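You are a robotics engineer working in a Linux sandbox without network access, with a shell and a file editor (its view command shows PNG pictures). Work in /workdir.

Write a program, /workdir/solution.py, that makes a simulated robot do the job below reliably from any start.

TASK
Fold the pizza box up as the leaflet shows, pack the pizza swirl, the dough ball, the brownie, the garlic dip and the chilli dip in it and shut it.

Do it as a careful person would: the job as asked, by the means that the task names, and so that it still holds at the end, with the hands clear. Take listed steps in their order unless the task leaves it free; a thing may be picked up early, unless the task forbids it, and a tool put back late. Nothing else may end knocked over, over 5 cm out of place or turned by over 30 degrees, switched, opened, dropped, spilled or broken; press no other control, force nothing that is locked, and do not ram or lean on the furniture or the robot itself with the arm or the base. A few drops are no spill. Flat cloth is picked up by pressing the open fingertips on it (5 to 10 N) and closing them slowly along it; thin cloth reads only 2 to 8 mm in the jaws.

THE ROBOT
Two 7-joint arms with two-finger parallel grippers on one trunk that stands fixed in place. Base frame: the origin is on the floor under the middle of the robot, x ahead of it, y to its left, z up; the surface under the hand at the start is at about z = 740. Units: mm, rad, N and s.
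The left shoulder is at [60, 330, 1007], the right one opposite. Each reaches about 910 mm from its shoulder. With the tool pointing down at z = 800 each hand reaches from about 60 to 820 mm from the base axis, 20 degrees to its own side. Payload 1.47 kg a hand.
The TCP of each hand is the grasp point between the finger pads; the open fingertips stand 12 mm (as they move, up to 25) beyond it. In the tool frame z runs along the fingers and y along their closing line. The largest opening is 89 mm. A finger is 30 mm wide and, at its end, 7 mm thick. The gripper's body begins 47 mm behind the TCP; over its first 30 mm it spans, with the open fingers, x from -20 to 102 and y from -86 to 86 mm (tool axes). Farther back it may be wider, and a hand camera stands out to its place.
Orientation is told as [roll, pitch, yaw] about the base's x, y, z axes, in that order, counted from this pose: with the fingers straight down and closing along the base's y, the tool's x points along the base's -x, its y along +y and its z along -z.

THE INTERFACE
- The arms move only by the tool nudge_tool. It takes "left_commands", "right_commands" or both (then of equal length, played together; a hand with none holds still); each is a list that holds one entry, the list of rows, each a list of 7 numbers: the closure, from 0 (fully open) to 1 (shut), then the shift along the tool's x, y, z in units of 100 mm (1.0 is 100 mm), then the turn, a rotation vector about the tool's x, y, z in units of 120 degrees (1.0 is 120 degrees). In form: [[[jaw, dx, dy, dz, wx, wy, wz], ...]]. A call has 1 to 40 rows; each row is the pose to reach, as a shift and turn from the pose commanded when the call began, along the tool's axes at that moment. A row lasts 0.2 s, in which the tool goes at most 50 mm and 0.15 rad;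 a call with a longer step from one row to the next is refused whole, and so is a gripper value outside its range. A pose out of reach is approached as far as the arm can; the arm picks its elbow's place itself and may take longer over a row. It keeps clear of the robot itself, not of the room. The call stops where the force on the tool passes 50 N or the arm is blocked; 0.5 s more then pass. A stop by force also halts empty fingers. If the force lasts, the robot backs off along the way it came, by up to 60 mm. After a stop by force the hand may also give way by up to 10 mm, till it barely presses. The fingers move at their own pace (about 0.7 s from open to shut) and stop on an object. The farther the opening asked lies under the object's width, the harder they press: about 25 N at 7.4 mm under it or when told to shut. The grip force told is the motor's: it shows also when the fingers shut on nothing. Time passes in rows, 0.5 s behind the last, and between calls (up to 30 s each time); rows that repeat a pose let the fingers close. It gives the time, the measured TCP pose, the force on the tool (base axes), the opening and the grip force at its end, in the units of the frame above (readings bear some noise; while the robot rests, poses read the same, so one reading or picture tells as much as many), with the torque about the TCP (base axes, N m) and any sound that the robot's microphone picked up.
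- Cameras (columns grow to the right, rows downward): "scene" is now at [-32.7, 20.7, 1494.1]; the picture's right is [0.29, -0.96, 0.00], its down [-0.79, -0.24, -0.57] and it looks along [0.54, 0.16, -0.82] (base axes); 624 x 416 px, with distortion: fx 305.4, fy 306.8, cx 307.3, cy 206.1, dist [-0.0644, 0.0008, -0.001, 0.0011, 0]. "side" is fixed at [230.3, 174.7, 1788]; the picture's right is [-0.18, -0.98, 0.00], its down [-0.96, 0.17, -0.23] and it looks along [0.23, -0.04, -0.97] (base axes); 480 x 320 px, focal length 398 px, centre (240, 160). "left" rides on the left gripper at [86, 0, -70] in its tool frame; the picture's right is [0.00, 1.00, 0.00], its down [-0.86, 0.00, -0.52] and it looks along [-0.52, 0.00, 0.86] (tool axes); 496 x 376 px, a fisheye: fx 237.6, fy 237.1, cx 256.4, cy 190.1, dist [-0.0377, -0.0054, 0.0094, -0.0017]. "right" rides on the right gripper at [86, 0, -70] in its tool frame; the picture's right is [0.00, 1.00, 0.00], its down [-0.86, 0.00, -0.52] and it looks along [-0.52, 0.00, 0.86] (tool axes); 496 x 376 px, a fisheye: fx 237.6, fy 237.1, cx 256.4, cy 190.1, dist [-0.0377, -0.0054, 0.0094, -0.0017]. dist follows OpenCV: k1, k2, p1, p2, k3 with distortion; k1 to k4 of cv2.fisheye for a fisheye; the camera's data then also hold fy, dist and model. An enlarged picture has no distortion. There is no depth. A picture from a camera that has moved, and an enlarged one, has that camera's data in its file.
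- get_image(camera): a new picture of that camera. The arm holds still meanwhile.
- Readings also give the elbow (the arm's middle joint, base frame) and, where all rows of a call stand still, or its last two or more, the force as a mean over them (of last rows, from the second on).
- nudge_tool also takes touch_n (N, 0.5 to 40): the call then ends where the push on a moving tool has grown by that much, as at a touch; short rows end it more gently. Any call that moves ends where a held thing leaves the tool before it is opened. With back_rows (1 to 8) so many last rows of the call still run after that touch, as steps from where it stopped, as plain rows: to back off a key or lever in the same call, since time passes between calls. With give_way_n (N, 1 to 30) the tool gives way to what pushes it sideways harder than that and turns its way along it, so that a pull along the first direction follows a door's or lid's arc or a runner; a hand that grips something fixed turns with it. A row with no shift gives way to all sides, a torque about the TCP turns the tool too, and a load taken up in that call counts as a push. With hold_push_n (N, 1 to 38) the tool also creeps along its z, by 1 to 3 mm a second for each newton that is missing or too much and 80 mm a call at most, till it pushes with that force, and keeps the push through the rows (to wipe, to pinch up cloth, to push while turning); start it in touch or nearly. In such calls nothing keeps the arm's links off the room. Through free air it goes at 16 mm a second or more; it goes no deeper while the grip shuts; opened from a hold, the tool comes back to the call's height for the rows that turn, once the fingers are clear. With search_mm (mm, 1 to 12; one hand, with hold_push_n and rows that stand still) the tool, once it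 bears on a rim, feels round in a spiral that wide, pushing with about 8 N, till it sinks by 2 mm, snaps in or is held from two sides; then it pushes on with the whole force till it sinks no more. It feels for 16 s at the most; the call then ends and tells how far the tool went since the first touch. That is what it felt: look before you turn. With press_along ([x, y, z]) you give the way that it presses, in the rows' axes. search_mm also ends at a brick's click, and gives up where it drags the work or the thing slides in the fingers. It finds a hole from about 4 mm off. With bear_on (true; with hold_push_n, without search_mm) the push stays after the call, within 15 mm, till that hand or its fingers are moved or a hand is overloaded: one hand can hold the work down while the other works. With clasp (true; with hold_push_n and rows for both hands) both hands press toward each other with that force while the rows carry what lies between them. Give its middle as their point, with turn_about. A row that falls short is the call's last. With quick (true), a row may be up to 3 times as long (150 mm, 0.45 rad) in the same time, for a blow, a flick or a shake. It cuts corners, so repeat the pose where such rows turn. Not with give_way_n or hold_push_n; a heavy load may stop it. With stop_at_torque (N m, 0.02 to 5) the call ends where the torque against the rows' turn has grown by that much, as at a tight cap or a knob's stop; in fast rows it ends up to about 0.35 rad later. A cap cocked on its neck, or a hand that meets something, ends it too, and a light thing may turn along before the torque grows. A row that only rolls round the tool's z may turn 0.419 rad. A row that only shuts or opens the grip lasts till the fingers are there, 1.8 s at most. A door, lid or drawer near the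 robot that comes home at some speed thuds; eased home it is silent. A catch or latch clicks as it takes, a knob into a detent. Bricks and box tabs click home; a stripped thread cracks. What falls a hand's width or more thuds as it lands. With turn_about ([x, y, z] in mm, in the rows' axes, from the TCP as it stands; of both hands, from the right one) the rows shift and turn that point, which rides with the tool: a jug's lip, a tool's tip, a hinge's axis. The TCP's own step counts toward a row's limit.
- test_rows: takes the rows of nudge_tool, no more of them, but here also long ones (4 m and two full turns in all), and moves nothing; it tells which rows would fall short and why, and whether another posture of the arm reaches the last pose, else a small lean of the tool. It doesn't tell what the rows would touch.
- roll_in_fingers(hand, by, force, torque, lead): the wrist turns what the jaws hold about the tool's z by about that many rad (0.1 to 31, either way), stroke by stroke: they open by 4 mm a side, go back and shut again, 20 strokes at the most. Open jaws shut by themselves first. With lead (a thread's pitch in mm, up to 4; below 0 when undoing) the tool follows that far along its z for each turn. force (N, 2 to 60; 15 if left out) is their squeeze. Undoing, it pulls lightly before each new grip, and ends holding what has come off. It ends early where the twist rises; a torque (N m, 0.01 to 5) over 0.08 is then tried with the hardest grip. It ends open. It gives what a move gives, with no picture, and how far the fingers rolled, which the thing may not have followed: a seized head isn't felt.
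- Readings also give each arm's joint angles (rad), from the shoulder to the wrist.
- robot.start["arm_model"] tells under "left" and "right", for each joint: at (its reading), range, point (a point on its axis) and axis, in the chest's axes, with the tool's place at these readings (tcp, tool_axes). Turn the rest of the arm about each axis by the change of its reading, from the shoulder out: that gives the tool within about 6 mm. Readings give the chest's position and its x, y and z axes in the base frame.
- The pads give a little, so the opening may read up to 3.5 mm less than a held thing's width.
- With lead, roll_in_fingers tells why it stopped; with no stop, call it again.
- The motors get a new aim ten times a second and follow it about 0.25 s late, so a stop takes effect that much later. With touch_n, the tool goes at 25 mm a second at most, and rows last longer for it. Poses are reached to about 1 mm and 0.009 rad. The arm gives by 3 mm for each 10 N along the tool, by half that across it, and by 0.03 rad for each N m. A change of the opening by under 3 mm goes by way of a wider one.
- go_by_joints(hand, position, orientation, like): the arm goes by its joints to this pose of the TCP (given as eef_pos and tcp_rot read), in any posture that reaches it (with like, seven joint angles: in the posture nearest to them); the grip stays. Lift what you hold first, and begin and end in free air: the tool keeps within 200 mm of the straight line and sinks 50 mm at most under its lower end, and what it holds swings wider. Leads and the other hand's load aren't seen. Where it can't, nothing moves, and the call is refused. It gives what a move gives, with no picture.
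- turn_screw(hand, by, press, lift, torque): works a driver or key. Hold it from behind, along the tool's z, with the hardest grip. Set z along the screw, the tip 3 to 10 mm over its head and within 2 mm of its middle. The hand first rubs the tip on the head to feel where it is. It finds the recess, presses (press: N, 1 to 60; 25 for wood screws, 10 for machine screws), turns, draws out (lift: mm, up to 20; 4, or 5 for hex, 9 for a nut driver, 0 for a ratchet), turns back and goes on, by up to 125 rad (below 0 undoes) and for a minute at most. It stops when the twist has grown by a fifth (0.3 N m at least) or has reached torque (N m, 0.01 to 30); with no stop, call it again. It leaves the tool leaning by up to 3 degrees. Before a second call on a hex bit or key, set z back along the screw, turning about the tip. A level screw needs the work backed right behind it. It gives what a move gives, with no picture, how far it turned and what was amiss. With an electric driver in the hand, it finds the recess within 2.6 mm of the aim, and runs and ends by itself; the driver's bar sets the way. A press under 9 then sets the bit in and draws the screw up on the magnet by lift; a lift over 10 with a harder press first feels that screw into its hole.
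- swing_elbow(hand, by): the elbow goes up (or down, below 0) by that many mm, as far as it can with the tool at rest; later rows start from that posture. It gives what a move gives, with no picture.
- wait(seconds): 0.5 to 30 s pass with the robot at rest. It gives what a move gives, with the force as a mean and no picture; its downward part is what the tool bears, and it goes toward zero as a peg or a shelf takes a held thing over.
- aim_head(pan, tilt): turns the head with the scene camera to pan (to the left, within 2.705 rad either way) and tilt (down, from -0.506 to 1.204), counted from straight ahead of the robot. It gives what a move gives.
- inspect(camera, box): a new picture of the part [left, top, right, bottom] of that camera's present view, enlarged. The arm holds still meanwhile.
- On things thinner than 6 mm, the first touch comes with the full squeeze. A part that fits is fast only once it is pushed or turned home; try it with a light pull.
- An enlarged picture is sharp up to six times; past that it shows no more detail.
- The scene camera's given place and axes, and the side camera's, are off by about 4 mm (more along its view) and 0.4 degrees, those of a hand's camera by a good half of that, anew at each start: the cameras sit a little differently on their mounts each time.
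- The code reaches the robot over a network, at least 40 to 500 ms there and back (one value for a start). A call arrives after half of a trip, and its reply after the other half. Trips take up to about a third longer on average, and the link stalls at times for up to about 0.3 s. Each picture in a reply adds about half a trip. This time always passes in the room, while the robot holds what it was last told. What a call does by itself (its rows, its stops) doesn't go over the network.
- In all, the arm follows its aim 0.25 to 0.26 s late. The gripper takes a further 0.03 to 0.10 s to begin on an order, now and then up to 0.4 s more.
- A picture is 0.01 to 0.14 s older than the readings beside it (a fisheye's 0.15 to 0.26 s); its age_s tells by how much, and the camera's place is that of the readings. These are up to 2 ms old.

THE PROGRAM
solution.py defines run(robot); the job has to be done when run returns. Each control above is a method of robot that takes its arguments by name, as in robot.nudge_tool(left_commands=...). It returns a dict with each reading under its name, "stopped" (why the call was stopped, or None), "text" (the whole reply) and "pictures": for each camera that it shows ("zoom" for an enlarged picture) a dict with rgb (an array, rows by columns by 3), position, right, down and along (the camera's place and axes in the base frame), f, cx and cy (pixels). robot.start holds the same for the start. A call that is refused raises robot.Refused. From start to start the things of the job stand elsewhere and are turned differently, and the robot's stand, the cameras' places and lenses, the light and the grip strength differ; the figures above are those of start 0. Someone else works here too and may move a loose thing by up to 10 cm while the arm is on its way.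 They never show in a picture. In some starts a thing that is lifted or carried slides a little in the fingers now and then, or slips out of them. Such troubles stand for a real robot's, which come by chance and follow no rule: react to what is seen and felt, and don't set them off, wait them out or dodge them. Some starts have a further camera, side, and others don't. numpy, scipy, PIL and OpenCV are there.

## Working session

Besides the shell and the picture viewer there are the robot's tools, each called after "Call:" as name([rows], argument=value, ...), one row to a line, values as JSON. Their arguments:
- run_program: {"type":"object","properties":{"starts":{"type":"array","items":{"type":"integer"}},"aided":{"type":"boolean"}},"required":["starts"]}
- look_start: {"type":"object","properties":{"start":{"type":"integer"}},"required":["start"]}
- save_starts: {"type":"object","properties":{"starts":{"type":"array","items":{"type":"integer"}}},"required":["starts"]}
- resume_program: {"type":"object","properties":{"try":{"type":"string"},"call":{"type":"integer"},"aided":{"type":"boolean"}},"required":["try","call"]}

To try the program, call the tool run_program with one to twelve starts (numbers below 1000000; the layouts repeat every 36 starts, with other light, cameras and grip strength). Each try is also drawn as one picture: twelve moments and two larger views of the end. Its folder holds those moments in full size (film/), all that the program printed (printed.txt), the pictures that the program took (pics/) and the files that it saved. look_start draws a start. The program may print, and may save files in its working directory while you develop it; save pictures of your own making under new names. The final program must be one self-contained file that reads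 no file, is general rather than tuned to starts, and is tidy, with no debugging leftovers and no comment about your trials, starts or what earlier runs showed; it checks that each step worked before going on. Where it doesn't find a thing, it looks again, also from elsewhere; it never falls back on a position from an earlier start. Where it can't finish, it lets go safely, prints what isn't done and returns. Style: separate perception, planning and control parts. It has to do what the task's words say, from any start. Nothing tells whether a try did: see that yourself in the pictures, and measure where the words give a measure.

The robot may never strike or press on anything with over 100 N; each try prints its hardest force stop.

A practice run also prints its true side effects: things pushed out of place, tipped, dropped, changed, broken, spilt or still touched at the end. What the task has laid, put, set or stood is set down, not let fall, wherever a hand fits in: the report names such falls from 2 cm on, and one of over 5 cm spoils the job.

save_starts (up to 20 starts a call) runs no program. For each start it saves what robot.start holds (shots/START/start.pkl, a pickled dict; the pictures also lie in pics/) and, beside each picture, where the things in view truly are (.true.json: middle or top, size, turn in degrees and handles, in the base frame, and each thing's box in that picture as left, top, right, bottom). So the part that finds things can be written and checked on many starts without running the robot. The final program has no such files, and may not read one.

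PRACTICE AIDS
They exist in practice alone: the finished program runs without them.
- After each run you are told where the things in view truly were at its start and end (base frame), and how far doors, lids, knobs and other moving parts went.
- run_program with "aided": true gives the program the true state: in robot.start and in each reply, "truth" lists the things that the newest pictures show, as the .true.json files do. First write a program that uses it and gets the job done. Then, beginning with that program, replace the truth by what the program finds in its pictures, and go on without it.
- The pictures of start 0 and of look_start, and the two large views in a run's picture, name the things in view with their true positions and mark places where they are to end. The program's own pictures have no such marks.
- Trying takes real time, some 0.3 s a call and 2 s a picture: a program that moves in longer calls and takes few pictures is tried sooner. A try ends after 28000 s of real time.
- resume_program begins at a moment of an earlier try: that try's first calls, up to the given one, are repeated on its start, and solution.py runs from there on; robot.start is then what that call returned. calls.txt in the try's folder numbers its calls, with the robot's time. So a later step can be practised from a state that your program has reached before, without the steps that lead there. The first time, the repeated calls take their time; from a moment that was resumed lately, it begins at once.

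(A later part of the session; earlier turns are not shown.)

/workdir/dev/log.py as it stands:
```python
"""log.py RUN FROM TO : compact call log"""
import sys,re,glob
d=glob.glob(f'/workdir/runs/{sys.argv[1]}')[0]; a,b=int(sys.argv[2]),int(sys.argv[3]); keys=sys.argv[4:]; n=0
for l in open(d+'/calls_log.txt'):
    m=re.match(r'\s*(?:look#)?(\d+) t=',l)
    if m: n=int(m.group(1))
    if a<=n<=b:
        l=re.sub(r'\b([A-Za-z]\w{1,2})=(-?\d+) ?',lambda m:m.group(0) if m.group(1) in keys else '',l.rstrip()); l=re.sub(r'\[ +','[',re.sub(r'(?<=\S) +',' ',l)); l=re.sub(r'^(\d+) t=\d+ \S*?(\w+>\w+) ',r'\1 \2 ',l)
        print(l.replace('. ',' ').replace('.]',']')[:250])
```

Call:
run_program(starts=[13,32,19,26,21,27], aided=true)

```text
start 13: the program ran to its end; ended at 124 s after 79 calls; force stops 1, the hardest at 50 N; side effects: none; picture: runs/078_start13/film.png
truly, at the start (base frame, mm): pizza box middle [413.0, 51.0, 741.0], turned 167.0 degrees; pizza swirl middle [550.0, 451.0, 761.0], turned -101.0 degrees; pizza box inside top [413.0, 49.0, 743.0], turned 167.0 degrees; dough ball middle [456.0, 468.0, 764.0], turned -61.0 degrees; brownie middle [363.0, 486.0, 760.0], turned -93.0 degrees; garlic dip middle [489.0, 383.0, 762.0], turned 79.0 degrees; chilli dip middle [395.0, 401.0, 762.0], turned 99.0 degrees; pizza box left side middle [528.0, 24.0, 741.0], turned to -0.0 degrees (shut 90.0, open 0.0); white serving board middle [449.0, 429.0, 745.0], turned 79.0 degrees; pizza box front wall middle [441.0, 171.0, 742.0], turned to 0.1 degrees (shut 90.0, open 0.0); pizza box back wall middle [385.0, -69.0, 742.0], turned to 0.0 degrees (shut 90.0, open 0.0); pizza box left front ear middle [556.0, 144.0, 742.0], turned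 to 0.1 degrees (shut 90.0, open 0.0); pizza box left back ear middle [501.0, -95.0, 742.0], turned to 0.0 degrees (shut 90.0, open 0.0); pizza box wall top middle [448.0, 200.0, 742.0], turned to -0.0 degrees (shut 90.0, open 0.0); pizza box right side middle [298.0, 77.0, 741.0], turned to 0.0 degrees (shut 90.0, open 0.0); pizza box inner wall middle [454.0, 229.0, 742.0], turned to -0.0 degrees (shut 90.0, open 0.0)
truly, at the end (base frame, mm): pizza box middle [419.0, 15.0, 742.0], turned 158.0 degrees; pizza swirl middle [550.0, 451.0, 761.0], turned -101.0 degrees; pizza box inside top [419.0, 14.0, 743.0], turned 158.0 degrees; dough ball middle [456.0, 468.0, 764.0], turned -61.0 degrees; brownie middle [363.0, 486.0, 760.0], turned -93.0 degrees; garlic dip middle [489.0, 383.0, 762.0], turned 79.0 degrees; chilli dip middle [395.0, 401.0, 762.0], turned 99.0 degrees; yellow cloth middle [343.0, -355.0, 764.0]; pizza box lid middle [330.0, -209.0, 746.0], turned to 3.2 degrees (shut 90.0, open 0.0); pizza box lid flap middle [287.0, -314.0, 754.0], turned to 6.5 degrees (shut 90.0, open 0.0); pizza box back wall middle [373.0, -99.0, 742.0], turned to -0.6 degrees (shut 90.0, open 0.0); pizza box left lid wing middle [428.0, -252.0, 746.0], turned to 0.0 degrees (shut 90.0, open 0.0); pizza box right lid wing middle [228.0, -172.0, 746.0], turned to 0.0 degrees (shut 90.0, open 0.0); red-striped towel middle [482.0, -325.0, 756.0]; pizza box left back ear middle [483.0, -143.0, 742.0], turned to 0.1 degrees (shut 90.0, open 0.0); pizza box right back ear middle [264.0, -55.0, 742.0], turned to 0.1 degrees (shut 90.0, open 0.0)
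truly, parts that move: pizza box left side turns from 90 (shut) to 0 (open) degrees: -0 at the start, -0 to 0.1 on the way, 0.1 at the end; pizza box front wall turns from 90 (shut) to 0 (open) degrees: 0.1 at the start, 0.1 to 0.1 on the way, 0.1 at the end; pizza box back wall turns from 90 (shut) to 0 (open) degrees: 0 at the start, -1.3 to 0 on the way, -0.6 at the end; pizza box left front ear turns from 90 (shut) to 0 (open) degrees: 0.1 at the start, 0.1 to 0.1 on the way, 0.1 at the end; pizza box left back ear turns from 90 (shut) to 0 (open) degrees: 0 at the start, 0 to 0.1 on the way, 0.1 at the end; pizza box wall top turns from 90 (shut) to 0 (open) degrees: -0 at the start, -0 to -0 on the way, -0 at the end; pizza box right side turns from 90 (shut) to 0 (open) degrees: 0 at the start, 0 to 0.1 on the way, 0.1 at the end; pizza box inner wall turns from 90 (shut) to 0 (open) degrees: -0 at the start, -0 to -0 on the way, -0 at the end
FAILED call 73 Trouble('stopped in row 1 (left hand): the force on the tool passed its limit at 50 N (the readings are from after the stop); the commanded pose is now the measured one') @ perform:1472 > park_cloths:1994 > park_cloths:1582 > pluck_cloth:1596 > pluck:1979 > pluck:1318 > move:1181 k2=3 k3=6

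start 32: the program ran to its end; ended at 131 s after 87 calls; force stops 0; side effects: none; picture: runs/078_start32/film.png
truly, at the start (base frame, mm): pizza box middle [482.0, 163.0, 741.0], turned 177.0 degrees; pizza swirl middle [474.0, 575.0, 761.0], turned -85.0 degrees; pizza box inside top [482.0, 161.0, 743.0], turned 177.0 degrees; dough ball middle [379.0, 567.0, 764.0], turned -45.0 degrees; brownie middle [285.0, 559.0, 760.0], turned -77.0 degrees; garlic dip middle [434.0, 493.0, 762.0], turned 95.0 degrees; chilli dip middle [338.0, 486.0, 762.0], turned 115.0 degrees; white serving board middle [383.0, 527.0, 745.0], turned 95.0 degrees; pizza box left back ear middle [593.0, 34.0, 741.0], turned to 0.0 degrees (shut 90.0, open 0.0); pizza box back wall middle [476.0, 40.0, 742.0], turned to 0.1 degrees (shut 90.0, open 0.0); pizza box left lid wing middle [577.0, -87.0, 743.0], turned to -0.0 degrees (shut 90.0, open 0.0); pizza box lid middle [469.0, -78.0, 743.0], turned to 0.7 degrees (shut 90.0, open 0.0); pizza box inner wall middle [491.0, 345.0, 742.0], turned to 0.0 degrees (shut 90.0, open 0.0); pizza box wall top middle [490.0, 316.0, 742.0], turned to 0.0 degrees (shut 90.0, open 0.0); pizza box left side middle [600.0, 157.0, 741.0], turned to 0.0 degrees (shut 90.0, open 0.0); pizza box right front ear middle [370.0, 291.0, 742.0], turned to 0.0 degrees (shut 90.0, open 0.0)
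truly, at the end (base frame, mm): pizza box middle [487.0, 156.0, 741.0], turned 174.0 degrees; pizza swirl middle [474.0, 575.0, 761.0], turned -85.0 degrees; pizza box inside top [487.0, 155.0, 743.0], turned 174.0 degrees; dough ball middle [379.0, 567.0, 764.0], turned -45.0 degrees; brownie middle [285.0, 559.0, 760.0], turned -77.0 degrees; garlic dip middle [434.0, 493.0, 762.0], turned 95.0 degrees; chilli dip middle [338.0, 486.0, 762.0], turned 115.0 degrees; red-striped towel middle [488.0, -221.0, 762.0]; pizza box lid middle [460.0, -83.0, 744.0], turned to 1.3 degrees (shut 90.0, open 0.0); pizza box lid flap middle [448.0, -195.0, 753.0], turned to 16.8 degrees (shut 90.0, open 0.0); pizza box left lid wing middle [567.0, -99.0, 744.0], turned to -0.0 degrees (shut 90.0, open 0.0); pizza box back wall middle [473.0, 34.0, 742.0], turned to 0.0 degrees (shut 90.0, open 0.0); pizza box right lid wing middle [353.0, -75.0, 744.0], turned to -0.0 degrees (shut 90.0, open 0.0); pizza box left back ear middle [591.0, 22.0, 742.0], turned to 0.1 degrees (shut 90.0, open 0.0); pizza box right back ear middle [356.0, 48.0, 742.0], turned to 0.1 degrees (shut 90.0, open 0.0); yellow cloth middle [319.0, -253.0, 759.0]
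truly, parts that move: pizza box left back ear turns from 90 (shut) to 0 (open) degrees: 0 at the start, 0 to 0.1 on the way, 0.1 at the end; pizza box back wall turns from 90 (shut) to 0 (open) degrees: 0.1 at the start, -0.3 to 0.1 on the way, 0 at the end; pizza box left lid wing turns from 90 (shut) to 0 (open) degrees: -0 at the start, -0 to -0 on the way, -0 at the end; pizza box lid turns from 90 (shut) to 0 (open) degrees: 0.7 at the start, 0.4 to 15.1 on the way, 1.3 at the end; pizza box inner wall turns from 90 (shut) to 0 (open) degrees: 0 at the start, 0 to 0 on the way, 0 at the end; pizza box wall top turns from 90 (shut) to 0 (open) degrees: 0 at the start, 0 to 0 on the way, 0 at the end; pizza box left side turns from 90 (shut) to 0 (open) degrees: 0 at the start, 0 to 0.1 on the way, 0.1 at the end; pizza box right front ear turns from 90 (shut) to 0 (open) degrees: 0 at the start, 0 to 0 on the way, 0 at the end
FAILED call 82 Trouble('the cloth is caught on the card') @ perform:1472 > park_cloths:1994 > park_cloths:1582 > pluck_cloth:1598 k3=17

start 19: the program ran to its end; ended at 110 s after 77 calls; force stops 0; side effects: none; picture: runs/078_start19/film.png
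truly, at the start (base frame, mm): pizza box middle [617.0, 192.0, 741.0], turned 179.0 degrees; pizza swirl middle [450.0, 495.0, 761.0], turned 93.0 degrees; pizza box inside top [617.0, 190.0, 743.0], turned 179.0 degrees; dough ball middle [545.0, 499.0, 764.0], turned 133.0 degrees; brownie middle [640.0, 504.0, 760.0], turned 101.0 degrees; garlic dip middle [493.0, 575.0, 762.0], turned -87.0 degrees; chilli dip middle [589.0, 579.0, 762.0], turned -67.0 degrees; pizza box right back ear middle [498.0, 70.0, 741.0], turned to 0.0 degrees (shut 90.0, open 0.0); pizza box right lid wing middle [507.0, -52.0, 741.0], turned to 0.0 degrees (shut 90.0, open 0.0); pizza box right side middle [499.0, 193.0, 741.0], turned to 0.0 degrees (shut 90.0, open 0.0); pizza box back wall middle [616.0, 68.0, 741.0], turned to -0.0 degrees (shut 90.0, open 0.0); pizza box lid middle [615.0, -50.0, 741.0], turned to 0.0 degrees (shut 90.0, open 0.0); white serving board middle [543.0, 539.0, 745.0], turned -87.0 degrees; pizza box right front ear middle [501.0, 315.0, 741.0], turned to -0.0 degrees (shut 90.0, open 0.0); pizza box inner wall middle [619.0, 374.0, 741.0], turned to -0.0 degrees (shut 90.0, open 0.0); pizza box lid flap middle [614.0, -163.0, 741.0], turned to 0.0 degrees (shut 90.0, open 0.0)
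truly, at the end (base frame, mm): pizza box middle [618.0, 192.0, 741.0], turned 179.0 degrees; pizza swirl middle [450.0, 495.0, 761.0], turned 93.0 degrees; pizza box inside top [618.0, 190.0, 743.0], turned 179.0 degrees; dough ball middle [545.0, 499.0, 764.0], turned 133.0 degrees; brownie middle [640.0, 504.0, 760.0], turned 101.0 degrees; garlic dip middle [493.0, 575.0, 762.0], turned -87.0 degrees; chilli dip middle [589.0, 579.0, 762.0], turned -67.0 degrees; red-striped towel middle [610.0, -279.0, 755.0]; pizza box lid flap middle [614.0, -163.0, 742.0], turned to 0.1 degrees (shut 90.0, open 0.0); pizza box right front ear middle [501.0, 316.0, 742.0], turned to -0.0 degrees (shut 90.0, open 0.0); pizza box inner wall middle [620.0, 375.0, 742.0], turned to -0.0 degrees (shut 90.0, open 0.0); yellow cloth middle [418.0, -304.0, 760.0]; pizza box wall top middle [619.0, 345.0, 742.0], turned to -0.0 degrees (shut 90.0, open 0.0); pizza box lid middle [615.0, -49.0, 742.0], turned to -0.0 degrees (shut 90.0, open 0.0); pizza box front wall middle [619.0, 315.0, 742.0], turned to 0.0 degrees (shut 90.0, open 0.0); pizza box left lid wing middle [723.0, -54.0, 742.0], turned to -0.0 degrees (shut 90.0, open 0.0)
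truly, parts that move: pizza box right back ear turns from 90 (shut) to 0 (open) degrees: 0 at the start, 0 to 0.1 on the way, 0.1 at the end; pizza box right lid wing turns from 90 (shut) to 0 (open) degrees: 0 at the start, 0 to 0 on the way, 0 at the end; pizza box right side turns from 90 (shut) to 0 (open) degrees: 0 at the start, 0 to 0.1 on the way, 0.1 at the end; pizza box back wall turns from 90 (shut) to 0 (open) degrees: -0 at the start, -0 to -0 on the way, 0 at the end; pizza box lid turns from 90 (shut) to 0 (open) degrees: 0 at the start, 0 to 1 on the way, -0 at the end; pizza box right front ear turns from 90 (shut) to 0 (open) degrees: -0 at the start, -0 to -0 on the way, -0 at the end; pizza box inner wall turns from 90 (shut) to 0 (open) degrees: -0 at the start, -0 to -0 on the way, -0 at the end; pizza box lid flap turns from 90 (shut) to 0 (open) degrees: 0 at the start, -0.2 to 0.1 on the way, 0.1 at the end
END t=110

start 26: the program ran to its end; ended at 116 s after 79 calls; force stops 0; side effects: none; picture: runs/078_start26/film.png
truly, at the start (base frame, mm): pizza box middle [418.0, 114.0, 741.0], turned -169.0 degrees; pizza swirl middle [321.0, 450.0, 761.0], turned 83.0 degrees; pizza box inside top [419.0, 112.0, 743.0], turned -169.0 degrees; dough ball middle [415.0, 439.0, 764.0], turned 123.0 degrees; brownie middle [509.0, 427.0, 760.0], turned 91.0 degrees; garlic dip middle [377.0, 522.0, 762.0], turned -97.0 degrees; chilli dip middle [472.0, 510.0, 762.0], turned -77.0 degrees; pizza box back wall middle [442.0, -7.0, 741.0], turned to -0.0 degrees (shut 90.0, open 0.0); pizza box left side middle [534.0, 136.0, 741.0], turned to 0.0 degrees (shut 90.0, open 0.0); pizza box left back ear middle [557.0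, 16.0, 741.0], turned to 0.0 degrees (shut 90.0, open 0.0); pizza box right side middle [302.0, 91.0, 741.0], turned to 0.0 degrees (shut 90.0, open 0.0); white serving board middle [420.0, 478.0, 745.0], turned -97.0 degrees; pizza box front wall middle [395.0, 235.0, 741.0], turned to -0.0 degrees (shut 90.0, open 0.0); pizza box right back ear middle [326.0, -29.0, 741.0], turned to 0.0 degrees (shut 90.0, open 0.0); pizza box inner wall middle [384.0, 293.0, 741.0], turned to -0.0 degrees (shut 90.0, open 0.0); pizza box left front ear middle [511.0, 256.0, 741.0], turned to -0.0 degrees (shut 90.0, open 0.0)
truly, at the end (base frame, mm): pizza box middle [418.0, 114.0, 742.0], turned -169.0 degrees; pizza swirl middle [321.0, 450.0, 761.0], turned 83.0 degrees; pizza box inside top [418.0, 112.0, 743.0], turned -169.0 degrees; dough ball middle [415.0, 439.0, 764.0], turned 123.0 degrees; brownie middle [509.0, 427.0, 760.0], turned 91.0 degrees; garlic dip middle [377.0, 522.0, 762.0], turned -97.0 degrees; chilli dip middle [472.0, 510.0, 762.0], turned -77.0 degrees; red-striped towel middle [504.0, -317.0, 756.0]; pizza box lid flap middle [486.0, -234.0, 742.0], turned to -0.7 degrees (shut 90.0, open 0.0); pizza box inner wall middle [383.0, 293.0, 742.0], turned to 0.0 degrees (shut 90.0, open 0.0); pizza box wall top middle [389.0, 264.0, 742.0], turned to -0.0 degrees (shut 90.0, open 0.0); pizza box front wall middle [394.0, 235.0, 742.0], turned to -0.0 degrees (shut 90.0, open 0.0); yellow cloth middle [318.0, -354.0, 760.0]; pizza box lid middle [464.0, -123.0, 742.0], turned to 0.1 degrees (shut 90.0, open 0.0); pizza box left front ear middle [510.0, 257.0, 742.0], turned to -0.0 degrees (shut 90.0, open 0.0); pizza box left lid wing middle [571.0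, -106.0, 742.0], turned to -0.0 degrees (shut 90.0, open 0.0)
truly, parts that move: pizza box back wall turns from 90 (shut) to 0 (open) degrees: -0 at the start, -0 to -0 on the way, 0 at the end; pizza box left side turns from 90 (shut) to 0 (open) degrees: 0 at the start, 0 to 0.1 on the way, 0.1 at the end; pizza box left back ear turns from 90 (shut) to 0 (open) degrees: 0 at the start, 0 to 0.1 on the way, 0.1 at the end; pizza box right side turns from 90 (shut) to 0 (open) degrees: 0 at the start, 0 to 0.1 on the way, 0.1 at the end; pizza box front wall turns from 90 (shut) to 0 (open) degrees: -0 at the start, -0 to -0 on the way, -0 at the end; pizza box right back ear turns from 90 (shut) to 0 (open) degrees: 0 at the start, 0 to 0.1 on the way, 0.1 at the end; pizza box inner wall turns from 90 (shut) to 0 (open) degrees: -0 at the start, -0 to -0 on the way, 0 at the end; pizza box left front ear turns from 90 (shut) to 0 (open) degrees: -0 at the start, -0 to -0 on the way, -0 at the end
END t=115

start 21: the program ran to its end; ended at 252 s after 130 calls; force stops 0; side effects: none; picture: runs/078_start21/film.png
truly, at the start (base frame, mm): pizza box middle [412.0, 179.0, 741.0], turned -158.0 degrees; pizza swirl middle [345.0, 471.0, 761.0], turned 104.0 degrees; pizza box inside top [413.0, 177.0, 743.0], turned -158.0 degrees; dough ball middle [437.0, 494.0, 764.0], turned 144.0 degrees; brownie middle [529.0, 518.0, 760.0], turned 112.0 degrees; garlic dip middle [371.0, 558.0, 762.0], turned -76.0 degrees; chilli dip middle [464.0, 582.0, 762.0], turned -56.0 degrees; pizza box back wall middle [459.0, 65.0, 742.0], turned to 0.0 degrees (shut 90.0, open 0.0); pizza box left back ear middle [568.0, 111.0, 741.0],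 turned to 0.0 degrees (shut 90.0, open 0.0); pizza box right back ear middle [350.0, 20.0, 741.0], turned to 0.0 degrees (shut 90.0, open 0.0); pizza box lid middle [505.0, -44.0, 742.0], turned to 0.5 degrees (shut 90.0, open 0.0); white serving board middle [427.0, 533.0, 745.0], turned -76.0 degrees; pizza box left side middle [521.0, 224.0, 741.0], turned to 0.0 degrees (shut 90.0, open 0.0); pizza box left lid wing middle [606.0, -6.0, 742.0], turned to -0.0 degrees (shut 90.0, open 0.0); pizza box right side middle [303.0, 134.0, 741.0], turned to 0.0 degrees (shut 90.0, open 0.0); pizza box right lid wing middle [406.0, -89.0, 742.0], turned to -0.0 degrees (shut 90.0, open 0.0)
truly, at the end (base frame, mm): pizza box middle [413.0, 179.0, 741.0], turned -157.0 degrees; pizza swirl middle [345.0, 471.0, 761.0], turned 104.0 degrees; pizza box inside top [413.0, 177.0, 743.0], turned -157.0 degrees; dough ball middle [437.0, 494.0, 764.0], turned 144.0 degrees; brownie middle [529.0, 518.0, 760.0], turned 112.0 degrees; garlic dip middle [371.0, 558.0, 762.0], turned -76.0 degrees; chilli dip middle [464.0, 582.0, 762.0], turned -56.0 degrees; red-striped towel middle [557.0, -222.0, 759.0]; pizza box lid flap middle [549.0, -149.0, 742.0], turned to -0.3 degrees (shut 90.0, open 0.0); pizza box inner wall middle [343.0, 347.0, 742.0], turned to -0.0 degrees (shut 90.0, open 0.0); pizza box wall top middle [354.0, 320.0, 742.0], turned to -0.0 degrees (shut 90.0, open 0.0); pizza box front wall middle [366.0, 293.0, 742.0], turned to 0.0 degrees (shut 90.0, open 0.0); pizza box left front ear middle [475.0, 337.0, 742.0], turned to -0.0 degrees (shut 90.0, open 0.0); pizza box lid middle [505.0, -44.0, 742.0], turned to 0.1 degrees (shut 90.0, open 0.0); yellow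 cloth middle [368.0, -254.0, 760.0]; pizza box left lid wing middle [606.0, -6.0, 742.0], turned to 0.0 degrees (shut 90.0, open 0.0)
truly, parts that move: pizza box back wall turns from 90 (shut) to 0 (open) degrees: 0 at the start, 0 to 0.1 on the way, 0 at the end; pizza box left back ear turns from 90 (shut) to 0 (open) degrees: 0 at the start, 0 to 0.1 on the way, 0.1 at the end; pizza box right back ear turns from 90 (shut) to 0 (open) degrees: 0 at the start, 0 to 0.1 on the way, 0.1 at the end; pizza box lid turns from 90 (shut) to 0 (open) degrees: 0.5 at the start, 0.1 to 2.5 on the way, 0.1 at the end; pizza box left side turns from 90 (shut) to 0 (open) degrees: 0 at the start, 0 to 0.1 on the way, 0.1 at the end; pizza box left lid wing turns from 90 (shut) to 0 (open) degrees: -0 at the start, -0 to -0 on the way, 0 at the end; pizza box right side turns from 90 (shut) to 0 (open) degrees: 0 at the start, 0 to 0.1 on the way, 0.1 at the end; pizza box right lid wing turns from 90 (shut) to 0 (open) degrees: -0 at the start, -0 to -0 on the way, 0 at the end
END t=250

start 27: the program ran to its end; ended at 113 s after 79 calls; force stops 0; side effects: red towel was pushed out of place; picture: runs/078_start27/film.png
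truly, at the start (base frame, mm): pizza box middle [468.0, 181.0, 742.0], turned -155.0 degrees; pizza swirl middle [454.0, 508.0, 761.0], turned 90.0 degrees; pizza box inside top [469.0, 179.0, 743.0], turned -155.0 degrees; dough ball middle [549.0, 508.0, 764.0], turned 130.0 degrees; brownie middle [644.0, 509.0, 760.0], turned 98.0 degrees; garlic dip middle [501.0, 586.0, 762.0], turned -90.0 degrees; chilli dip middle [597.0, 587.0, 762.0], turned -70.0 degrees; pizza box right back ear middle [413.0, 20.0, 742.0], turned to 0.0 degrees (shut 90.0, open 0.0); pizza box right side middle [361.0, 131.0, 742.0], turned to -0.0 degrees (shut 90.0, open 0.0); pizza box back wall middle [521.0, 69.0, 742.0], turned to -0.0 degrees (shut 90.0, open 0.0); pizza box right lid wing middle [474.0, -87.0, 742.0], turned to -0.0 degrees (shut 90.0, open 0.0); pizza box inner wall middle [391.0, 346.0, 742.0], turned to -0.0 degrees (shut 90.0, open 0.0); pizza box right front ear middle [310.0, 242.0, 742.0], turned to 0.0 degrees (shut 90.0, open 0.0); white serving board middle [549.0, 548.0, 745.0], turned -90.0 degrees; pizza box wall top middle [403.0, 319.0, 742.0], turned to -0.0 degrees (shut 90.0, open 0.0); pizza box lid middle [571.0, -38.0, 742.0], turned to 0.5 degrees (shut 90.0, open 0.0)
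truly, at the end (base frame, mm): pizza box middle [469.0, 180.0, 741.0], turned -155.0 degrees; pizza swirl middle [454.0, 508.0, 761.0], turned 90.0 degrees; pizza box inside top [470.0, 179.0, 743.0], turned -155.0 degrees; dough ball middle [549.0, 508.0, 764.0], turned 130.0 degrees; brownie middle [644.0, 509.0, 760.0], turned 98.0 degrees; garlic dip middle [501.0, 586.0, 762.0], turned -90.0 degrees; chilli dip middle [597.0, 587.0, 762.0], turned -70.0 degrees; red-striped towel middle [630.0, -253.0, 758.0]; pizza box lid flap middle [619.0, -141.0, 742.0], turned to -0.4 degrees (shut 90.0, open 0.0); pizza box inner wall middle [392.0, 346.0, 742.0], turned to -0.0 degrees (shut 90.0, open 0.0); pizza box wall top middle [404.0, 319.0, 742.0], turned to -0.0 degrees (shut 90.0, open 0.0); pizza box front wall middle [417.0, 292.0, 742.0], turned to 0.0 degrees (shut 90.0, open 0.0); pizza box left front ear middle [524.0, 341.0, 742.0], turned to 0.0 degrees (shut 90.0, open 0.0); yellow cloth middle [418.0, -254.0, 760.0]; pizza box lid middle [571.0, -38.0, 742.0], turned to 0.1 degrees (shut 90.0, open 0.0); pizza box right lid wing middle [475.0, -87.0, 742.0], turned to 0.0 degrees (shut 90.0, open 0.0)
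truly, parts that move: pizza box right back ear turns from 90 (shut) to 0 (open) degrees: 0 at the start, 0 to 0.1 on the way, 0.1 at the end; pizza box right side turns from 90 (shut) to 0 (open) degrees: -0 at the start, -0 to 0.1 on the way, 0.1 at the end; pizza box back wall turns from 90 (shut) to 0 (open) degrees: -0 at the start, -0 to 0.1 on the way, 0 at the end; pizza box right lid wing turns from 90 (shut) to 0 (open) degrees: -0 at the start, -0 to -0 on the way, 0 at the end; pizza box inner wall turns from 90 (shut) to 0 (open) degrees: -0 at the start, -0 to -0 on the way, -0 at the end; pizza box right front ear turns from 90 (shut) to 0 (open) degrees: 0 at the start, 0 to 0 on the way, 0 at the end; pizza box wall top turns from 90 (shut) to 0 (open) degrees: -0 at the start, -0 to -0 on the way, -0 at the end; pizza box lid turns from 90 (shut) to 0 (open) degrees: 0.5 at the start, 0 to 4.8 on the way, 0.1 at the end
END t=112
```

```bash
cd /workdir && for r in runs/078*; do echo $r; cat $r/out.txt | grep -v "look#\|^==" | cut -c1-200 | sed 's/array//g'; done; python dev/log.py 078_start13 38 75 | cut -c1-230; python dev/log.py 078_start32 50 82 | cut -c1-230
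```

```text
runs/078_start13
   survey True [413.3  50.4 -13.1] (602.0, 188.0, [255, 26]) {}
pull [([  26., -399.,    0.]), ([  26. , -579.1,    0. ]), ([  26., -439.,    0.])] mid [  11.6 -416.6    0. ]
  PIC start {} k2=1
   !! 22 >hold>hover>travel>mind_elbows right hand out of reach, approached as far as the arm can: row 1
   tug [  26.4 -578.5   26. ] 12 False [  25.9 -477.7   25.6] [ 1.1 11.  -1.1] 5.0
FAILED call 73 Trouble('stopped in row 1 (left hand): the force on the tool passed its limit at 50 N (the readings are from after the stop); the commanded pose is now the measured one') @ perform:1472
   !! 77 back_out>mind_elbows right hand out of reach, approached as far as the arm can: row 1
runs/078_start19
   survey True [617.6 191.2  -0.6] (650.0, 292.0, [18]) {}
pull [([  22., -399.,    0.]), ([  22. , -531.3,    0. ]), ([  22., -439.,    0.])] mid [  -3.2 -449.9    0. ]
  PIC start {} 
   tug [  22.3 -530.8   26. ] 12 True [  22.5 -518.2   25.9] [ 0.1 -0.4 -0.1] 2.7
   survey True [617.7 191.9  -0.6] (650.0, 286.0, []) {'red-striped towel': [590, -333, 757], 'yellow cloth': [418, -304, 760]}
  PIC parked {'red-striped towel': ([ -22., -525.,   17.]), 'yellow cloth': ([-194., -498.,   20.])} 
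   tug [  22.1 -439.6   26. ] 12 True [  22.  -452.4   25.6] [-0.4  0.5 -0.2] 9.7
  PIC back {'red-striped towel': ([  -2., -471.,   15.]), 'yellow cloth': ([-194., -498.,   20.])} 
END t=110 
runs/078_start21
   survey True [411.3 178.9  22.6] (702.0, 236.0, [164]) {}
pull [([   6., -399.,    0.]), ([   6. , -551.6,    0. ]), ([   6., -439.,    0.])] mid [ -20.8 -422.9    0. ]
  PIC start {} 
   tug [   6.4 -551.3   26. ] 12 True [   5.8 -533.3   25.4] [-0.8  1.4 -0.5] 4.5
   survey True [411.2 179.   22.6] (700.0, 240.0, [6]) {'red-striped towel': [572, -285, 754], 'yellow cloth': [368, -254, 760]}
   tug [ -29.5 -526.6   26. ] 12 True [ -30.1 -518.4   25.7] [0.4 0.7 0. ] 10.3
   survey True [411.8 179.   22.6] (702.0, 236.0, []) {'red-striped towel': [606, -347, 754], 'yellow cloth': [368, -254, 760]}
  PIC parked {'red-striped towel': ([ -23., -560.,   14.]), 'yellow cloth': ([-207., -383.,   20.])} 
   tug [ -31.  -438.7   26. ] 12 True [ -31.5 -446.9   25.7] [-0.2  0.2 -0.2] 5.8
   tug [   5.2 -438.9   26. ] 12 True [   5.6 -456.5   26.2] [0.5 0.1 0. ] 6.6
  PIC back {'red-striped towel': ([ -20., -426.,   19.]), 'yellow cloth': ([-207., -383.,   20.])} 
END t=250 
runs/078_start26
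   !! 1 perform>mind_elbows left hand out of reach, approached as far as the arm can: row 1
   survey True [418.  114.4  11. ] (602.0, 188.0, [6, 26]) {}
pull [([  34., -399.,    0.]), ([  34. , -540.9,    0. ]), ([  34., -439.,    0.])] mid [   0.7 -447.6    0. ]
  PIC start {} 
   tug [  34.2 -540.4   26. ] 12 True [  34.1 -523.6   26.4] [ 0.2  0.1 -0.3] 2.6
   survey True [417.8 114.3  11.1] (600.0, 188.0, []) {'red-striped towel': [507, -380, 755], 'yellow cloth': [318, -354, 760]}
  PIC parked {'red-striped towel': ([  -8., -502.,   15.]), 'yellow cloth': ([-188., -440.,   20.])} 
   tug [  33.5 -439.    26. ] 12 True [  33.2 -456.6   26.3] [-0.1  0.1 -0.3] 7.7
  PIC back {'red-striped towel': ([   1., -440.,   16.]), 'yellow cloth': ([-188., -440.,   20.])} 
END t=115 
runs/078_start27
   survey True [467.9 180.8  25.1] (702.0, 288.0, [126]) {}
pull [([ -34., -399.,    0.]), ([ -34., -555.,    0.]), ([ -34., -439.,    0.])] mid [ -46.8 -420.4    0. ]
  PIC start {} 
   tug [ -33.7 -554.6   26. ] 12 True [ -33.4 -545.3   26.6] [-0.  -1.   0.2] 4.5
   survey True [468.3 180.7  25. ] (702.0, 288.0, []) {'red-striped towel': [656, -342, 757], 'yellow cloth': [418, -254, 760]}
  PIC parked {'red-striped towel': ([ -51., -553.,   17.]), 'yellow cloth': ([-230., -373.,   20.])} 
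   tug [ -33.9 -438.8   26. ] 12 True [ -33.9 -459.3   26.8] [ 0.5  0.2 -0.5] 6.3
  PIC back {'red-striped towel': ([ -37., -461.,   18.]), 'yellow cloth': ([-230., -373.,   20.])} 
END t=112 
runs/078_start32
   survey True [482.4 163.2  -3. ] (702.0, 188.0, [15, 463]) {}
pull [([  42., -399.,    0.]), ([  42. , -614.8,    0. ]), ([  42., -439.,    0.])] mid [  42.9 -404.9    0. ]
  PIC start {} 
   tug [  42.1 -614.3   26. ] 12 False [  41.6 -563.9   25.2] [-0.4 10.7 -1.2] 3.7
   pluck [  42.1 -360.   330. ] False [  42.  -363.1  295.8] [ -0.3   3.1 -25. ] 3.5
FAILED call 82 Trouble('the cloth is caught on the card') @ perform:1472 > park_cloths:1994 > park_cloths:1582 > pluck_cloth:1598 k3=17
38 tug>push | L(still) n0 [1.7 -114.7 3.3] y-180 l[-2 20] w0.0 F[1 -0.1 33.3] e211,255,1251 | R n9 [26.5 -433.6 25.6] y-270 l[-0 -0] w6.5 F[0.2 3 -0.6] e45,-303,1304 
39 tug>push | L(still) n0 [1.6 -114.7 3.3] y-180 l[-2 20] w0.0 F[0.6 0.1 33.2] e211,255,1251 | R n9 [26.7 -445.6 26.1] y-270 l[-0 -0] w6.5 F[1.1 2.5 -0.6] e46,-304,1303 
40 tug>push | L(still) n0 [1.6 -114.7 3.3] y-180 l[-2 20] w0.0 F[0.8 0.7 34 ] e211,255,1251 | R n9 [26.7 -458.7 26.7] y-270 l[-0 -0] w6.2 F[0.8 2.3 0.3] e43,-303,1303 
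41 tug>push | L(still) n0 [1.6 -114.7 3.3] y-180 l[-2 20] w0.0 F[0.7 -1 33.7] e211,255,1251 | R n9 [26.3 -468.5 25.6] y-270 l[-0 -0] w5.0 F[1.1 6.9 -1.3] e47,-309,1302 
42 tug>push | L(still) n0 [1.6 -115.5 3.3] y-181 l[-2 20] w0.0 F[1.1 -1.4 32.5] e211,255,1251 | R n9 [26.4 -473.4 25.5] y-270 l[-0 -0] w5.0 F[0.9 9 -1.2] e45,-307,1301 
43 tug>push | L(still) n0 [1.5 -116.4 3.3] y-181 l[-2 20] w0.0 F[1.7 -2.7 32.4] e211,255,1251 | R n9 [26.1 -476.5 25.6] y-270 l[-0 -0] w5.0 F[0.3 10.1 -1.5] e45,-305,1301 
44 tug>push | L(still) n0 [1.4 -117 3.4] y-181 l[-2 20] w0.0 F[1.1 -2.3 32.6] e211,255,1251 | R n9 [25.9 -477.7 25.6] y-270 l[-0 -0] w5.0 F[1.1 11 -1.1] e47,-306,1303 
45 park_cloths>pluck_cloth | L(still) n0 [1.3 -117 3.3] y-181 l[-2 20] w0.0 F[1 -2.9 33.9] e211,255,1251 | R n9 [26.8 -398.1 25.3] y-270 l[-0 -0] w5.0 F[-0.3 -0.9 0.8] e45,-299,1301 
46 pluck_cloth>let_go | L n6 [-0.1 -117.7 12.8] y-180 l[-1 19] w0.0 F[-0 -0.3 -0.4] e199,254,1260 
47 pluck_cloth>travel | L n5 [2.3 -230.4 42.8] y-180 l[0 30] w0.0 F[-0.1 -0.2 1.1] e221,234,1237 
48 hold_down>touch_down | L n1 [-0.8 -244.3 10.9] y-180 l[-0 30] w0.0 F[0.5 -0.4 -0.2] e238,218,1218 
49 hold_down>touch_down | L n8 [0.1 -244.4 6.1] y-180 l[-0 30] w0.0 F[-0 -0.4 1.4] e239,216,1216
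      ! stopped in row 5 (left hand): the force on the tool changed by as much as was asked; the commanded pose now lies on the row's line, as far along as the tool got
50 press>bear | L n5 [-0.5 -244.3 5.1] y-180 l[-0 30] w0.0 F[0.8 -0 6.8] e243,217,1212
51 press>bear | L n5 [-0.6 -244.4 4.5] y-180 l[-1 31] w0.0 F[0.8 -2.2 13.1] e246,217,1214 
52 press>bear | L n4 [-0.6 -244.3 4.3] y-180 l[-1 31] w0.0 F[0.8 -0.2 15.4] e246,217,1214 
53 pluck>pluck | L(still) n0 [-0.7 -244.3 4.4] y-180 l[-1 31] w0.0 F[1.1 -1.5 16.3] e246,217,1214 | R n5 [26 -393.9 60.9] y-270 l[-0 -0] w5.0 F[0.4 0.4 -1 ] e6,-285,1297 
54 pluck>pluck | L(still) n0 [-0.7 -244.3 4.4] y-180 l[-1 31] w0.0 F[0.4 -3.1 15.4] e246,217,1214 | R n5 [25.7 -389.6 93 ] y-270 l[-0 0] w5.0 F[-0.3 -0.5 -4.9] e-20,-278,1290 
55 pluck>pluck | L(still) n0 [-0.7 -244.4 6.9] y-180 l[-1 31] w0.0 F[-2.1 2.4 22.5] e242,220,1211 | R n5 [25.7 -385.6 128.3] y-270 l[-0 0] w5.0 F[-0.5 1.7 -10.7] e-43,-269,1279 
56 pluck>pluck | L(still) n0 [0.1 -246.4 13.3] y-181 l[-1 31] w0.0 F[-3.3 3.3 30.9] e237,222,1218 | R n4 [25.5 -381.5 155.4] y-270 l[-0 0] w4.1 F[0.5 2.7 -15.4] e-54,-268,1273 
57 pluck>pluck | L(still) n0 [0.2 -248.2 18.2] y-181 l[-0 32] w0.0 F[-5.3 3.2 38.7] e243,227,1219 | R n3 [24.1 -379.4 169.7] y-270 l[-0 0] w4.1 F[1.4 4.6 -19.5] e-57,-270,1271 
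58 pluck>pluck | L(still) n0 [0.6 -248.7 19.7] y-181 l[-0 32] w0.0 F[-4.7 2.7 40.4] e242,226,1219 | R n1 [23.6 -377.8 175.7] y-270 l[0 0] w4.1 F[0.5 3.6 -21.7] e-63,-264,1272 
59 pluck>pluck | L(still) n0 [1 -249.2 20.9] y-181 l[-0 32] w0.0 F[-5.1 2.9 41.8] e241,222,1217 | R n1 [23.4 -377.7 180.3] y-270 l[0 0] w4.1 F[1.4 3.4 -23.6] e-61,-261,1271 
60 pluck>pluck | L(still) n0 [0.6 -249.8 20.7] y-181 l[-0 32] w0.0 F[-5.5 1.6 42.3] e240,225,1219 | R n1 [22.9 -376.3 183.5] y-270 l[0 0] w4.1 F[1.9 4.9 -23.3] e-66,-265,1272 
61 pluck>pluck | L(still) n0 [0.6 -249.8 21.2] y-181 l[-0 32] w0.0 F[-6.6 2.4 43.2] e240,225,1219 | R n1 [22.7 -376.7 185.7] y-270 l[0 0] w4.1 F[1.4 4.1 -23.6] e-66,-265,1272 
62 pluck>pluck | L(still) n0 [0.6 -250.1 21.7] y-181 l[-0 32] w0.0 F[-5.9 1.7 43.8] e238,224,1221 | R n1 [22.8 -376.9 187.6] y-270 l[0 0] w4.1 F[0.6 5.1 -24.2] e-64,-265,1270 
63 pluck>pluck | L(still) n0 [0.6 -250.2 22.2] y-181 l[-0 32] w0.0 F[-6.1 2.6 44.3] e238,224,1221 | R n1 [23.4 -376.5 189.6] y-270 l[0 0] w4.1 F[1.5 4.6 -24.4] e-63,-264,1272 
64 pluck>pluck | L(still) n0 [0.5 -250.1 22.6] y-181 l[-0 32] w0.0 F[-6.4 2.4 45.5] e239,225,1220 | R n1 [23.3 -376.4 191.1] y-270 l[0 0] w4.1 F[1.3 4.6 -24.3] e-63,-267,1266 
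65 pluck>pluck | L(still) n0 [0.7 -250.3 23 ] y-181 l[-0 32] w0.0 F[-5.8 1.5 46.1] e239,225,1220 | R n1 [23 -375.2 192.9] y-270 l[0 0] w4.1 F[2 5.2 -26.5] e-64,-264,1271 
66 pluck>pluck | L(still) n0 [0.6 -250.8 23.5] y-181 l[-0 32] w0.0 F[-6.8 2.2 46.6] e242,226,1218 | R n1 [22.9 -375 194.2] y-270 l[0 0] w4.1 F[1.5 4.6 -25.2] e-64,-264,1271 
67 pluck>pluck | L(still) n0 [0.6 -250.9 24 ] y-181 l[-0 32] w0.0 F[-6.9 2.4 48.3] e242,226,1218 | R n1 [22.1 -375.2 196 ] y-270 l[0 0] w4.1 F[2.3 4.6 -26.5] e-65,-265,1267 
68 pluck>pluck | L(still) n0 [1 -250.8 24.5] y-181 l[-0 32] w0.0 F[-6.7 3.1 48.6] e242,226,1218 | R n1 [22.6 -374.7 197.3] y-270 l[0 0] w4.1 F[2.1 4.2 -27 ] e-66,-265,1271 
69 pluck>pluck | L(still) n0 [1.1 -251.1 25.1] y-181 l[-0 32] w0.0 F[-6.9 1.8 48.6] e242,226,1218 | R n1 [22.2 -374.6 199.5] y-270 l[0 0] w4.1 F[1.5 4.6 -25.9] e-68,-266,1269 
70 pluck>pluck | L(still) n0 [0.5 -255.7 34.2] y-181 l[-0 33] w0.0 F[-0.6 -2 13.5] e239,228,1222 | R n1 [21.7 -374.3 203.6] y-270 l[0 0] w4.1 F[1.4 1.4 -8.3] e-67,-264,1267 
      ! stopped in row 1 (left hand): the force on the tool passed its limit at 50 N (the readings are from after the stop); the commanded pose is now the measured one
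71 __exit__>pinching | L(still) n0 [0.9 -251.1 25.5] y-181 l[-0 32] w0.0 F[-0.2 0.7 0.1] e241,225,1221 | R n16 [23.2 -375.1 17.3] y-270 l[0 0] w4.1 F[-0.3 -2 10.5] e56,-303,1303 
72 __exit__>pinching | L(still) n0 [1 -251.1 25.4] y-181 l[-0 32] w0.0 F[0.8 0.6 0.9] e241,225,1221 | R n6 [21 -374.3 15.3] y-270 l[1 0] w60.1 F[0.9 -0.7 2.1] e64,-304,1300 
73 __exit__>pinching | L(still) n0 [1 -251.1 25.5] y-181 l[-0 32] w0.0 F[-0.9 -0.9 0.2] e241,225,1221 | R n7 [22.7 -375.4 105.6] y-270 l[0 0] w60.1 F[-0.4 -0.5 -0.1] e-26,-277,1287 
50 pluck_cloth>travel | L n5 [0.1 -230.2 42.7] y-180 l[-0 30] w0.2 F[-0.2 -0.9 -0.9] e212,253,1251 
51 hold_down>touch_down | L n1 [0.3 -245.2 11.5] y-180 l[-0 30] w0.2 F[0.2 -0.1 1.2] e232,241,1232 
52 hold_down>touch_down | L n8 [0.7 -245.2 6.3] y-180 l[-0 30] w0.2 F[-0.2 0.2 1.4] e234,238,1227 
      ! stopped in row 5 (left hand): the force on the tool changed by as much as was asked; the commanded pose now lies on the row's line, as far along as the tool got
53 press>bear | L n5 [0.2 -244.9 5.1] y-180 l[-1 30] w0.2 F[1.1 -0.2 6.8] e235,239,1228 
54 press>bear | L n5 [-0 -245 4.5] y-180 l[-0 31] w0.2 F[0.6 0.8 13.9] e241,238,1228 
55 pluck>pluck | L(still) n0 [-0.1 -245 4.5] y-180 l[-1 31] w0.2 F[1.4 0.4 14.6] e241,238,1228 | R n5 [43.5 -393.1 61.5] y-270 l[-0 0] w3.7 F[-0.1 -0 -1 ] e155,-305,1286 
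56 pluck>pluck | L(still) n0 [-0.1 -245 4.5] y-180 l[-1 31] w0.2 F[0.8 0.2 14.3] e241,238,1228 | R n5 [42.7 -388.3 97.3] y-270 l[-0 0] w3.7 F[0.5 0.1 0.7] e141,-306,1293 
57 pluck>pluck | L(still) n0 [-0.1 -245 4.5] y-180 l[-1 31] w0.2 F[1.8 0.1 13.9] e241,238,1228 | R n5 [42.5 -383.3 133.5] y-270 l[-0 0] w3.7 F[-0.6 -0 -0.7] e125,-312,1295 
58 pluck>pluck | L(still) n0 [-0.1 -245 4.5] y-180 l[-1 31] w0.2 F[2 0.5 15.3] e241,238,1228 | R n5 [42.3 -378.9 169.4] y-270 l[-0 1] w3.7 F[-1.1 -0.6 -3.7] e110,-320,1302 
59 pluck>pluck | L(still) n0 [0.1 -244.7 9.1] y-180 l[-0 31] w0.2 F[-2 2.7 22.5] e236,243,1229 | R n5 [43.2 -373.9 206.1] y-270 l[-0 0] w3.7 F[-0.3 -0.3 -9.9] e104,-321,1302 
60 pluck>pluck | L(still) n0 [1.7 -245.4 15.5] y-180 l[-1 31] w0.2 F[-5 4.8 33.8] e237,246,1233 | R n4 [41.8 -371.6 230.8] y-270 l[0 0] w3.7 F[1 0.2 -16.1] e100,-318,1302 
61 pluck>pluck | L(still) n0 [2.3 -246.1 17.4] y-180 l[-0 31] w0.2 F[-4.7 4.6 36.5] e234,246,1235 | R n2 [41.6 -370 242.7] y-270 l[0 0] w3.7 F[0.4 1 -18 ] e97,-317,1302 
62 pluck>pluck | L(still) n0 [2.7 -246.3 19.9] y-180 l[-0 31] w0.2 F[-5.1 5.2 40.7] e230,246,1238 | R n2 [41.3 -368.5 251.9] y-270 l[0 0] w3.7 F[0.9 0.2 -20.1] e95,-322,1302 
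63 pluck>pluck | L(still) n0 [3 -246.6 19.4] y-180 l[-1 31] w0.2 F[-4.5 5.5 39.4] e232,245,1234 | R n1 [42 -368.2 259 ] y-270 l[0 0] w3.5 F[0.3 0.3 -19.7] e95,-322,1302 
64 pluck>pluck | L(still) n0 [3.2 -246.3 20.7] y-180 l[-1 31] w0.2 F[-4.9 6.5 41.3] e232,247,1236 | R n1 [41.8 -367 263.9] y-270 l[0 0] w3.5 F[0.6 1 -21.3] e95,-322,1302 
65 pluck>pluck | L(still) n0 [3.4 -246.5 21.3] y-180 l[-1 32] w0.2 F[-6.4 5.8 43.2] e231,244,1235 | R n1 [41.9 -366.1 266.7] y-270 l[0 0] w3.5 F[0.2 0.7 -21.4] e95,-322,1302 
66 pluck>pluck | L(still) n0 [3.5 -246.5 21.5] y-180 l[-1 32] w0.2 F[-6 5.8 43.1] e231,244,1235 | R n1 [41.9 -367 268.9] y-270 l[0 0] w3.5 F[0.7 1 -21.6] e95,-322,1302 
67 pluck>pluck | L(still) n0 [3.5 -246.7 21 ] y-180 l[-1 32] w0.2 F[-6 5.2 42 ] e231,244,1235 | R n1 [41.6 -366.2 270.4] y-270 l[0 0] w3.5 F[0.4 1.2 -21.8] e95,-322,1302 
68 pluck>pluck | L(still) n0 [3.6 -246.6 21.6] y-180 l[-1 32] w0.2 F[-5.8 5.4 43.7] e231,244,1235 | R n1 [42 -366.2 272.9] y-270 l[0 0] w3.5 F[0.2 1.1 -21.7] e95,-322,1302 
69 pluck>pluck | L(still) n0 [3.9 -246.7 22.5] y-180 l[-1 32] w0.2 F[-6.5 5.9 43.9] e232,248,1233 | R n1 [41.6 -365.6 275.4] y-270 l[0 0] w3.5 F[1.4 0.8 -21.9] e94,-319,1300 
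70 pluck>pluck | L(still) n0 [4 -246.7 22.8] y-180 l[-1 32] w0.2 F[-5.9 5.7 44.2] e232,248,1233 | R n1 [42 -365.5 276.4] y-270 l[0 0] w3.5 F[1.2 2.4 -21.5] e97,-318,1300 
71 pluck>pluck | L(still) n0 [4 -247.3 20.6] y-180 l[-1 32] w0.2 F[-3.1 4.4 39.7] e231,247,1234 | R n1 [42.3 -365.4 279.9] y-270 l[0 -0] w3.5 F[0.2 1.6 -20.4] e94,-319,1303 
72 pluck>pluck | L(still) n0 [3.9 -246.9 22.3] y-180 l[-0 32] w0.2 F[-5.1 5 41.9] e233,248,1235 | R n1 [41.8 -364.3 285.2] y-270 l[0 -0] w3.5 F[1.4 1.6 -21.2] e97,-318,1300 
73 pluck>pluck | L(still) n0 [4.2 -246.8 23 ] y-180 l[-1 32] w0.2 F[-5.1 5.4 44.3] e233,248,1235 | R n1 [42.5 -364.1 287.4] y-270 l[0 -0] w3.5 F[1.3 1.6 -22 ] e97,-318,1300 
74 pluck>pluck | L(still) n0 [4.3 -247.3 23.6] y-180 l[-1 32] w0.2 F[-4.9 5.9 45 ] e233,248,1235 | R n1 [42 -364.3 288.8] y-270 l[0 -0] w3.5 F[0.8 1.8 -22.9] e97,-318,1300 
75 pluck>pluck | L(still) n0 [4.3 -247.1 24.1] y-180 l[-1 32] w0.2 F[-5.5 6 45.3] e229,249,1233 | R n1 [41.7 -363.2 290.9] y-270 l[0 -0] w3.5 F[1.3 0.5 -23.4] e97,-318,1300 
76 pluck>pluck | L(still) n0 [4.4 -247.2 24.5] y-180 l[-1 32] w0.2 F[-4.9 6.4 45.9] e229,249,1233 | R n1 [41.7 -363.1 292.3] y-270 l[0 -0] w3.5 F[-0 2.4 -24.2] e97,-318,1300 
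77 pluck>pluck | L(still) n0 [4.8 -247.4 25.2] y-180 l[-1 32] w0.2 F[-5.5 5.9 46.4] e229,249,1233 | R n1 [42.2 -362.9 294.1] y-270 l[0 -0] w3.5 F[0.8 1.3 -23.5] e95,-321,1303 
78 pluck>pluck | L(still) n0 [4.9 -247.5 25.9] y-180 l[-1 32] w0.2 F[-6 5.8 48.1] e232,251,1235 | R n1 [42 -363.1 295.8] y-270 l[0 -0] w3.5 F[-0.3 3.1 -25 ] e97,-320,1301 
79 park_cloths>pluck_cloth | L(still) n0 [-0.5 -246.4 4.9] y-180 l[-0 31] w0.2 F[1 -1.8 14.1] e237,245,1228 | R n19 [43.6 -397.9 30.1] y-270 l[-0 -0] w3.5 F[0.5 -0.6 2.4] e176,-302,1277 
80 __exit__>pinching | L(still) n0 [-0.5 -246.2 5 ] y-180 l[-0 31] w0.2 F[1.5 -1.4 13.7] e237,245,1228 | R n1 [45.3 -398.4 22.7] y-270 l[-0 0] w3.5 F[-0.8 -1.4 4.9] e182,-299,1277 
81 __exit__>pinching | L(still) n0 [-0.3 -246.1 5.8] y-180 l[-0 31] w0.2 F[0.3 -1.5 16.4] e237,243,1228 | R n6 [43.7 -398.4 17.8] y-270 l[-0 -0] w59.9 F[-1.1 -0.4 0.8] e188,-304,1276 
82 __exit__>pinching | L(still) n0 [-0.8 -245.7 4.6] y-180 l[-0 31] w0.2 F[-0.3 -1 15.2] e239,242,1228 | R n7 [45.1 -397.6 110.7] y-270 l[-0 -0] w59.9 F[-1.2 1.4 0 ] e133,-316,1296 
```

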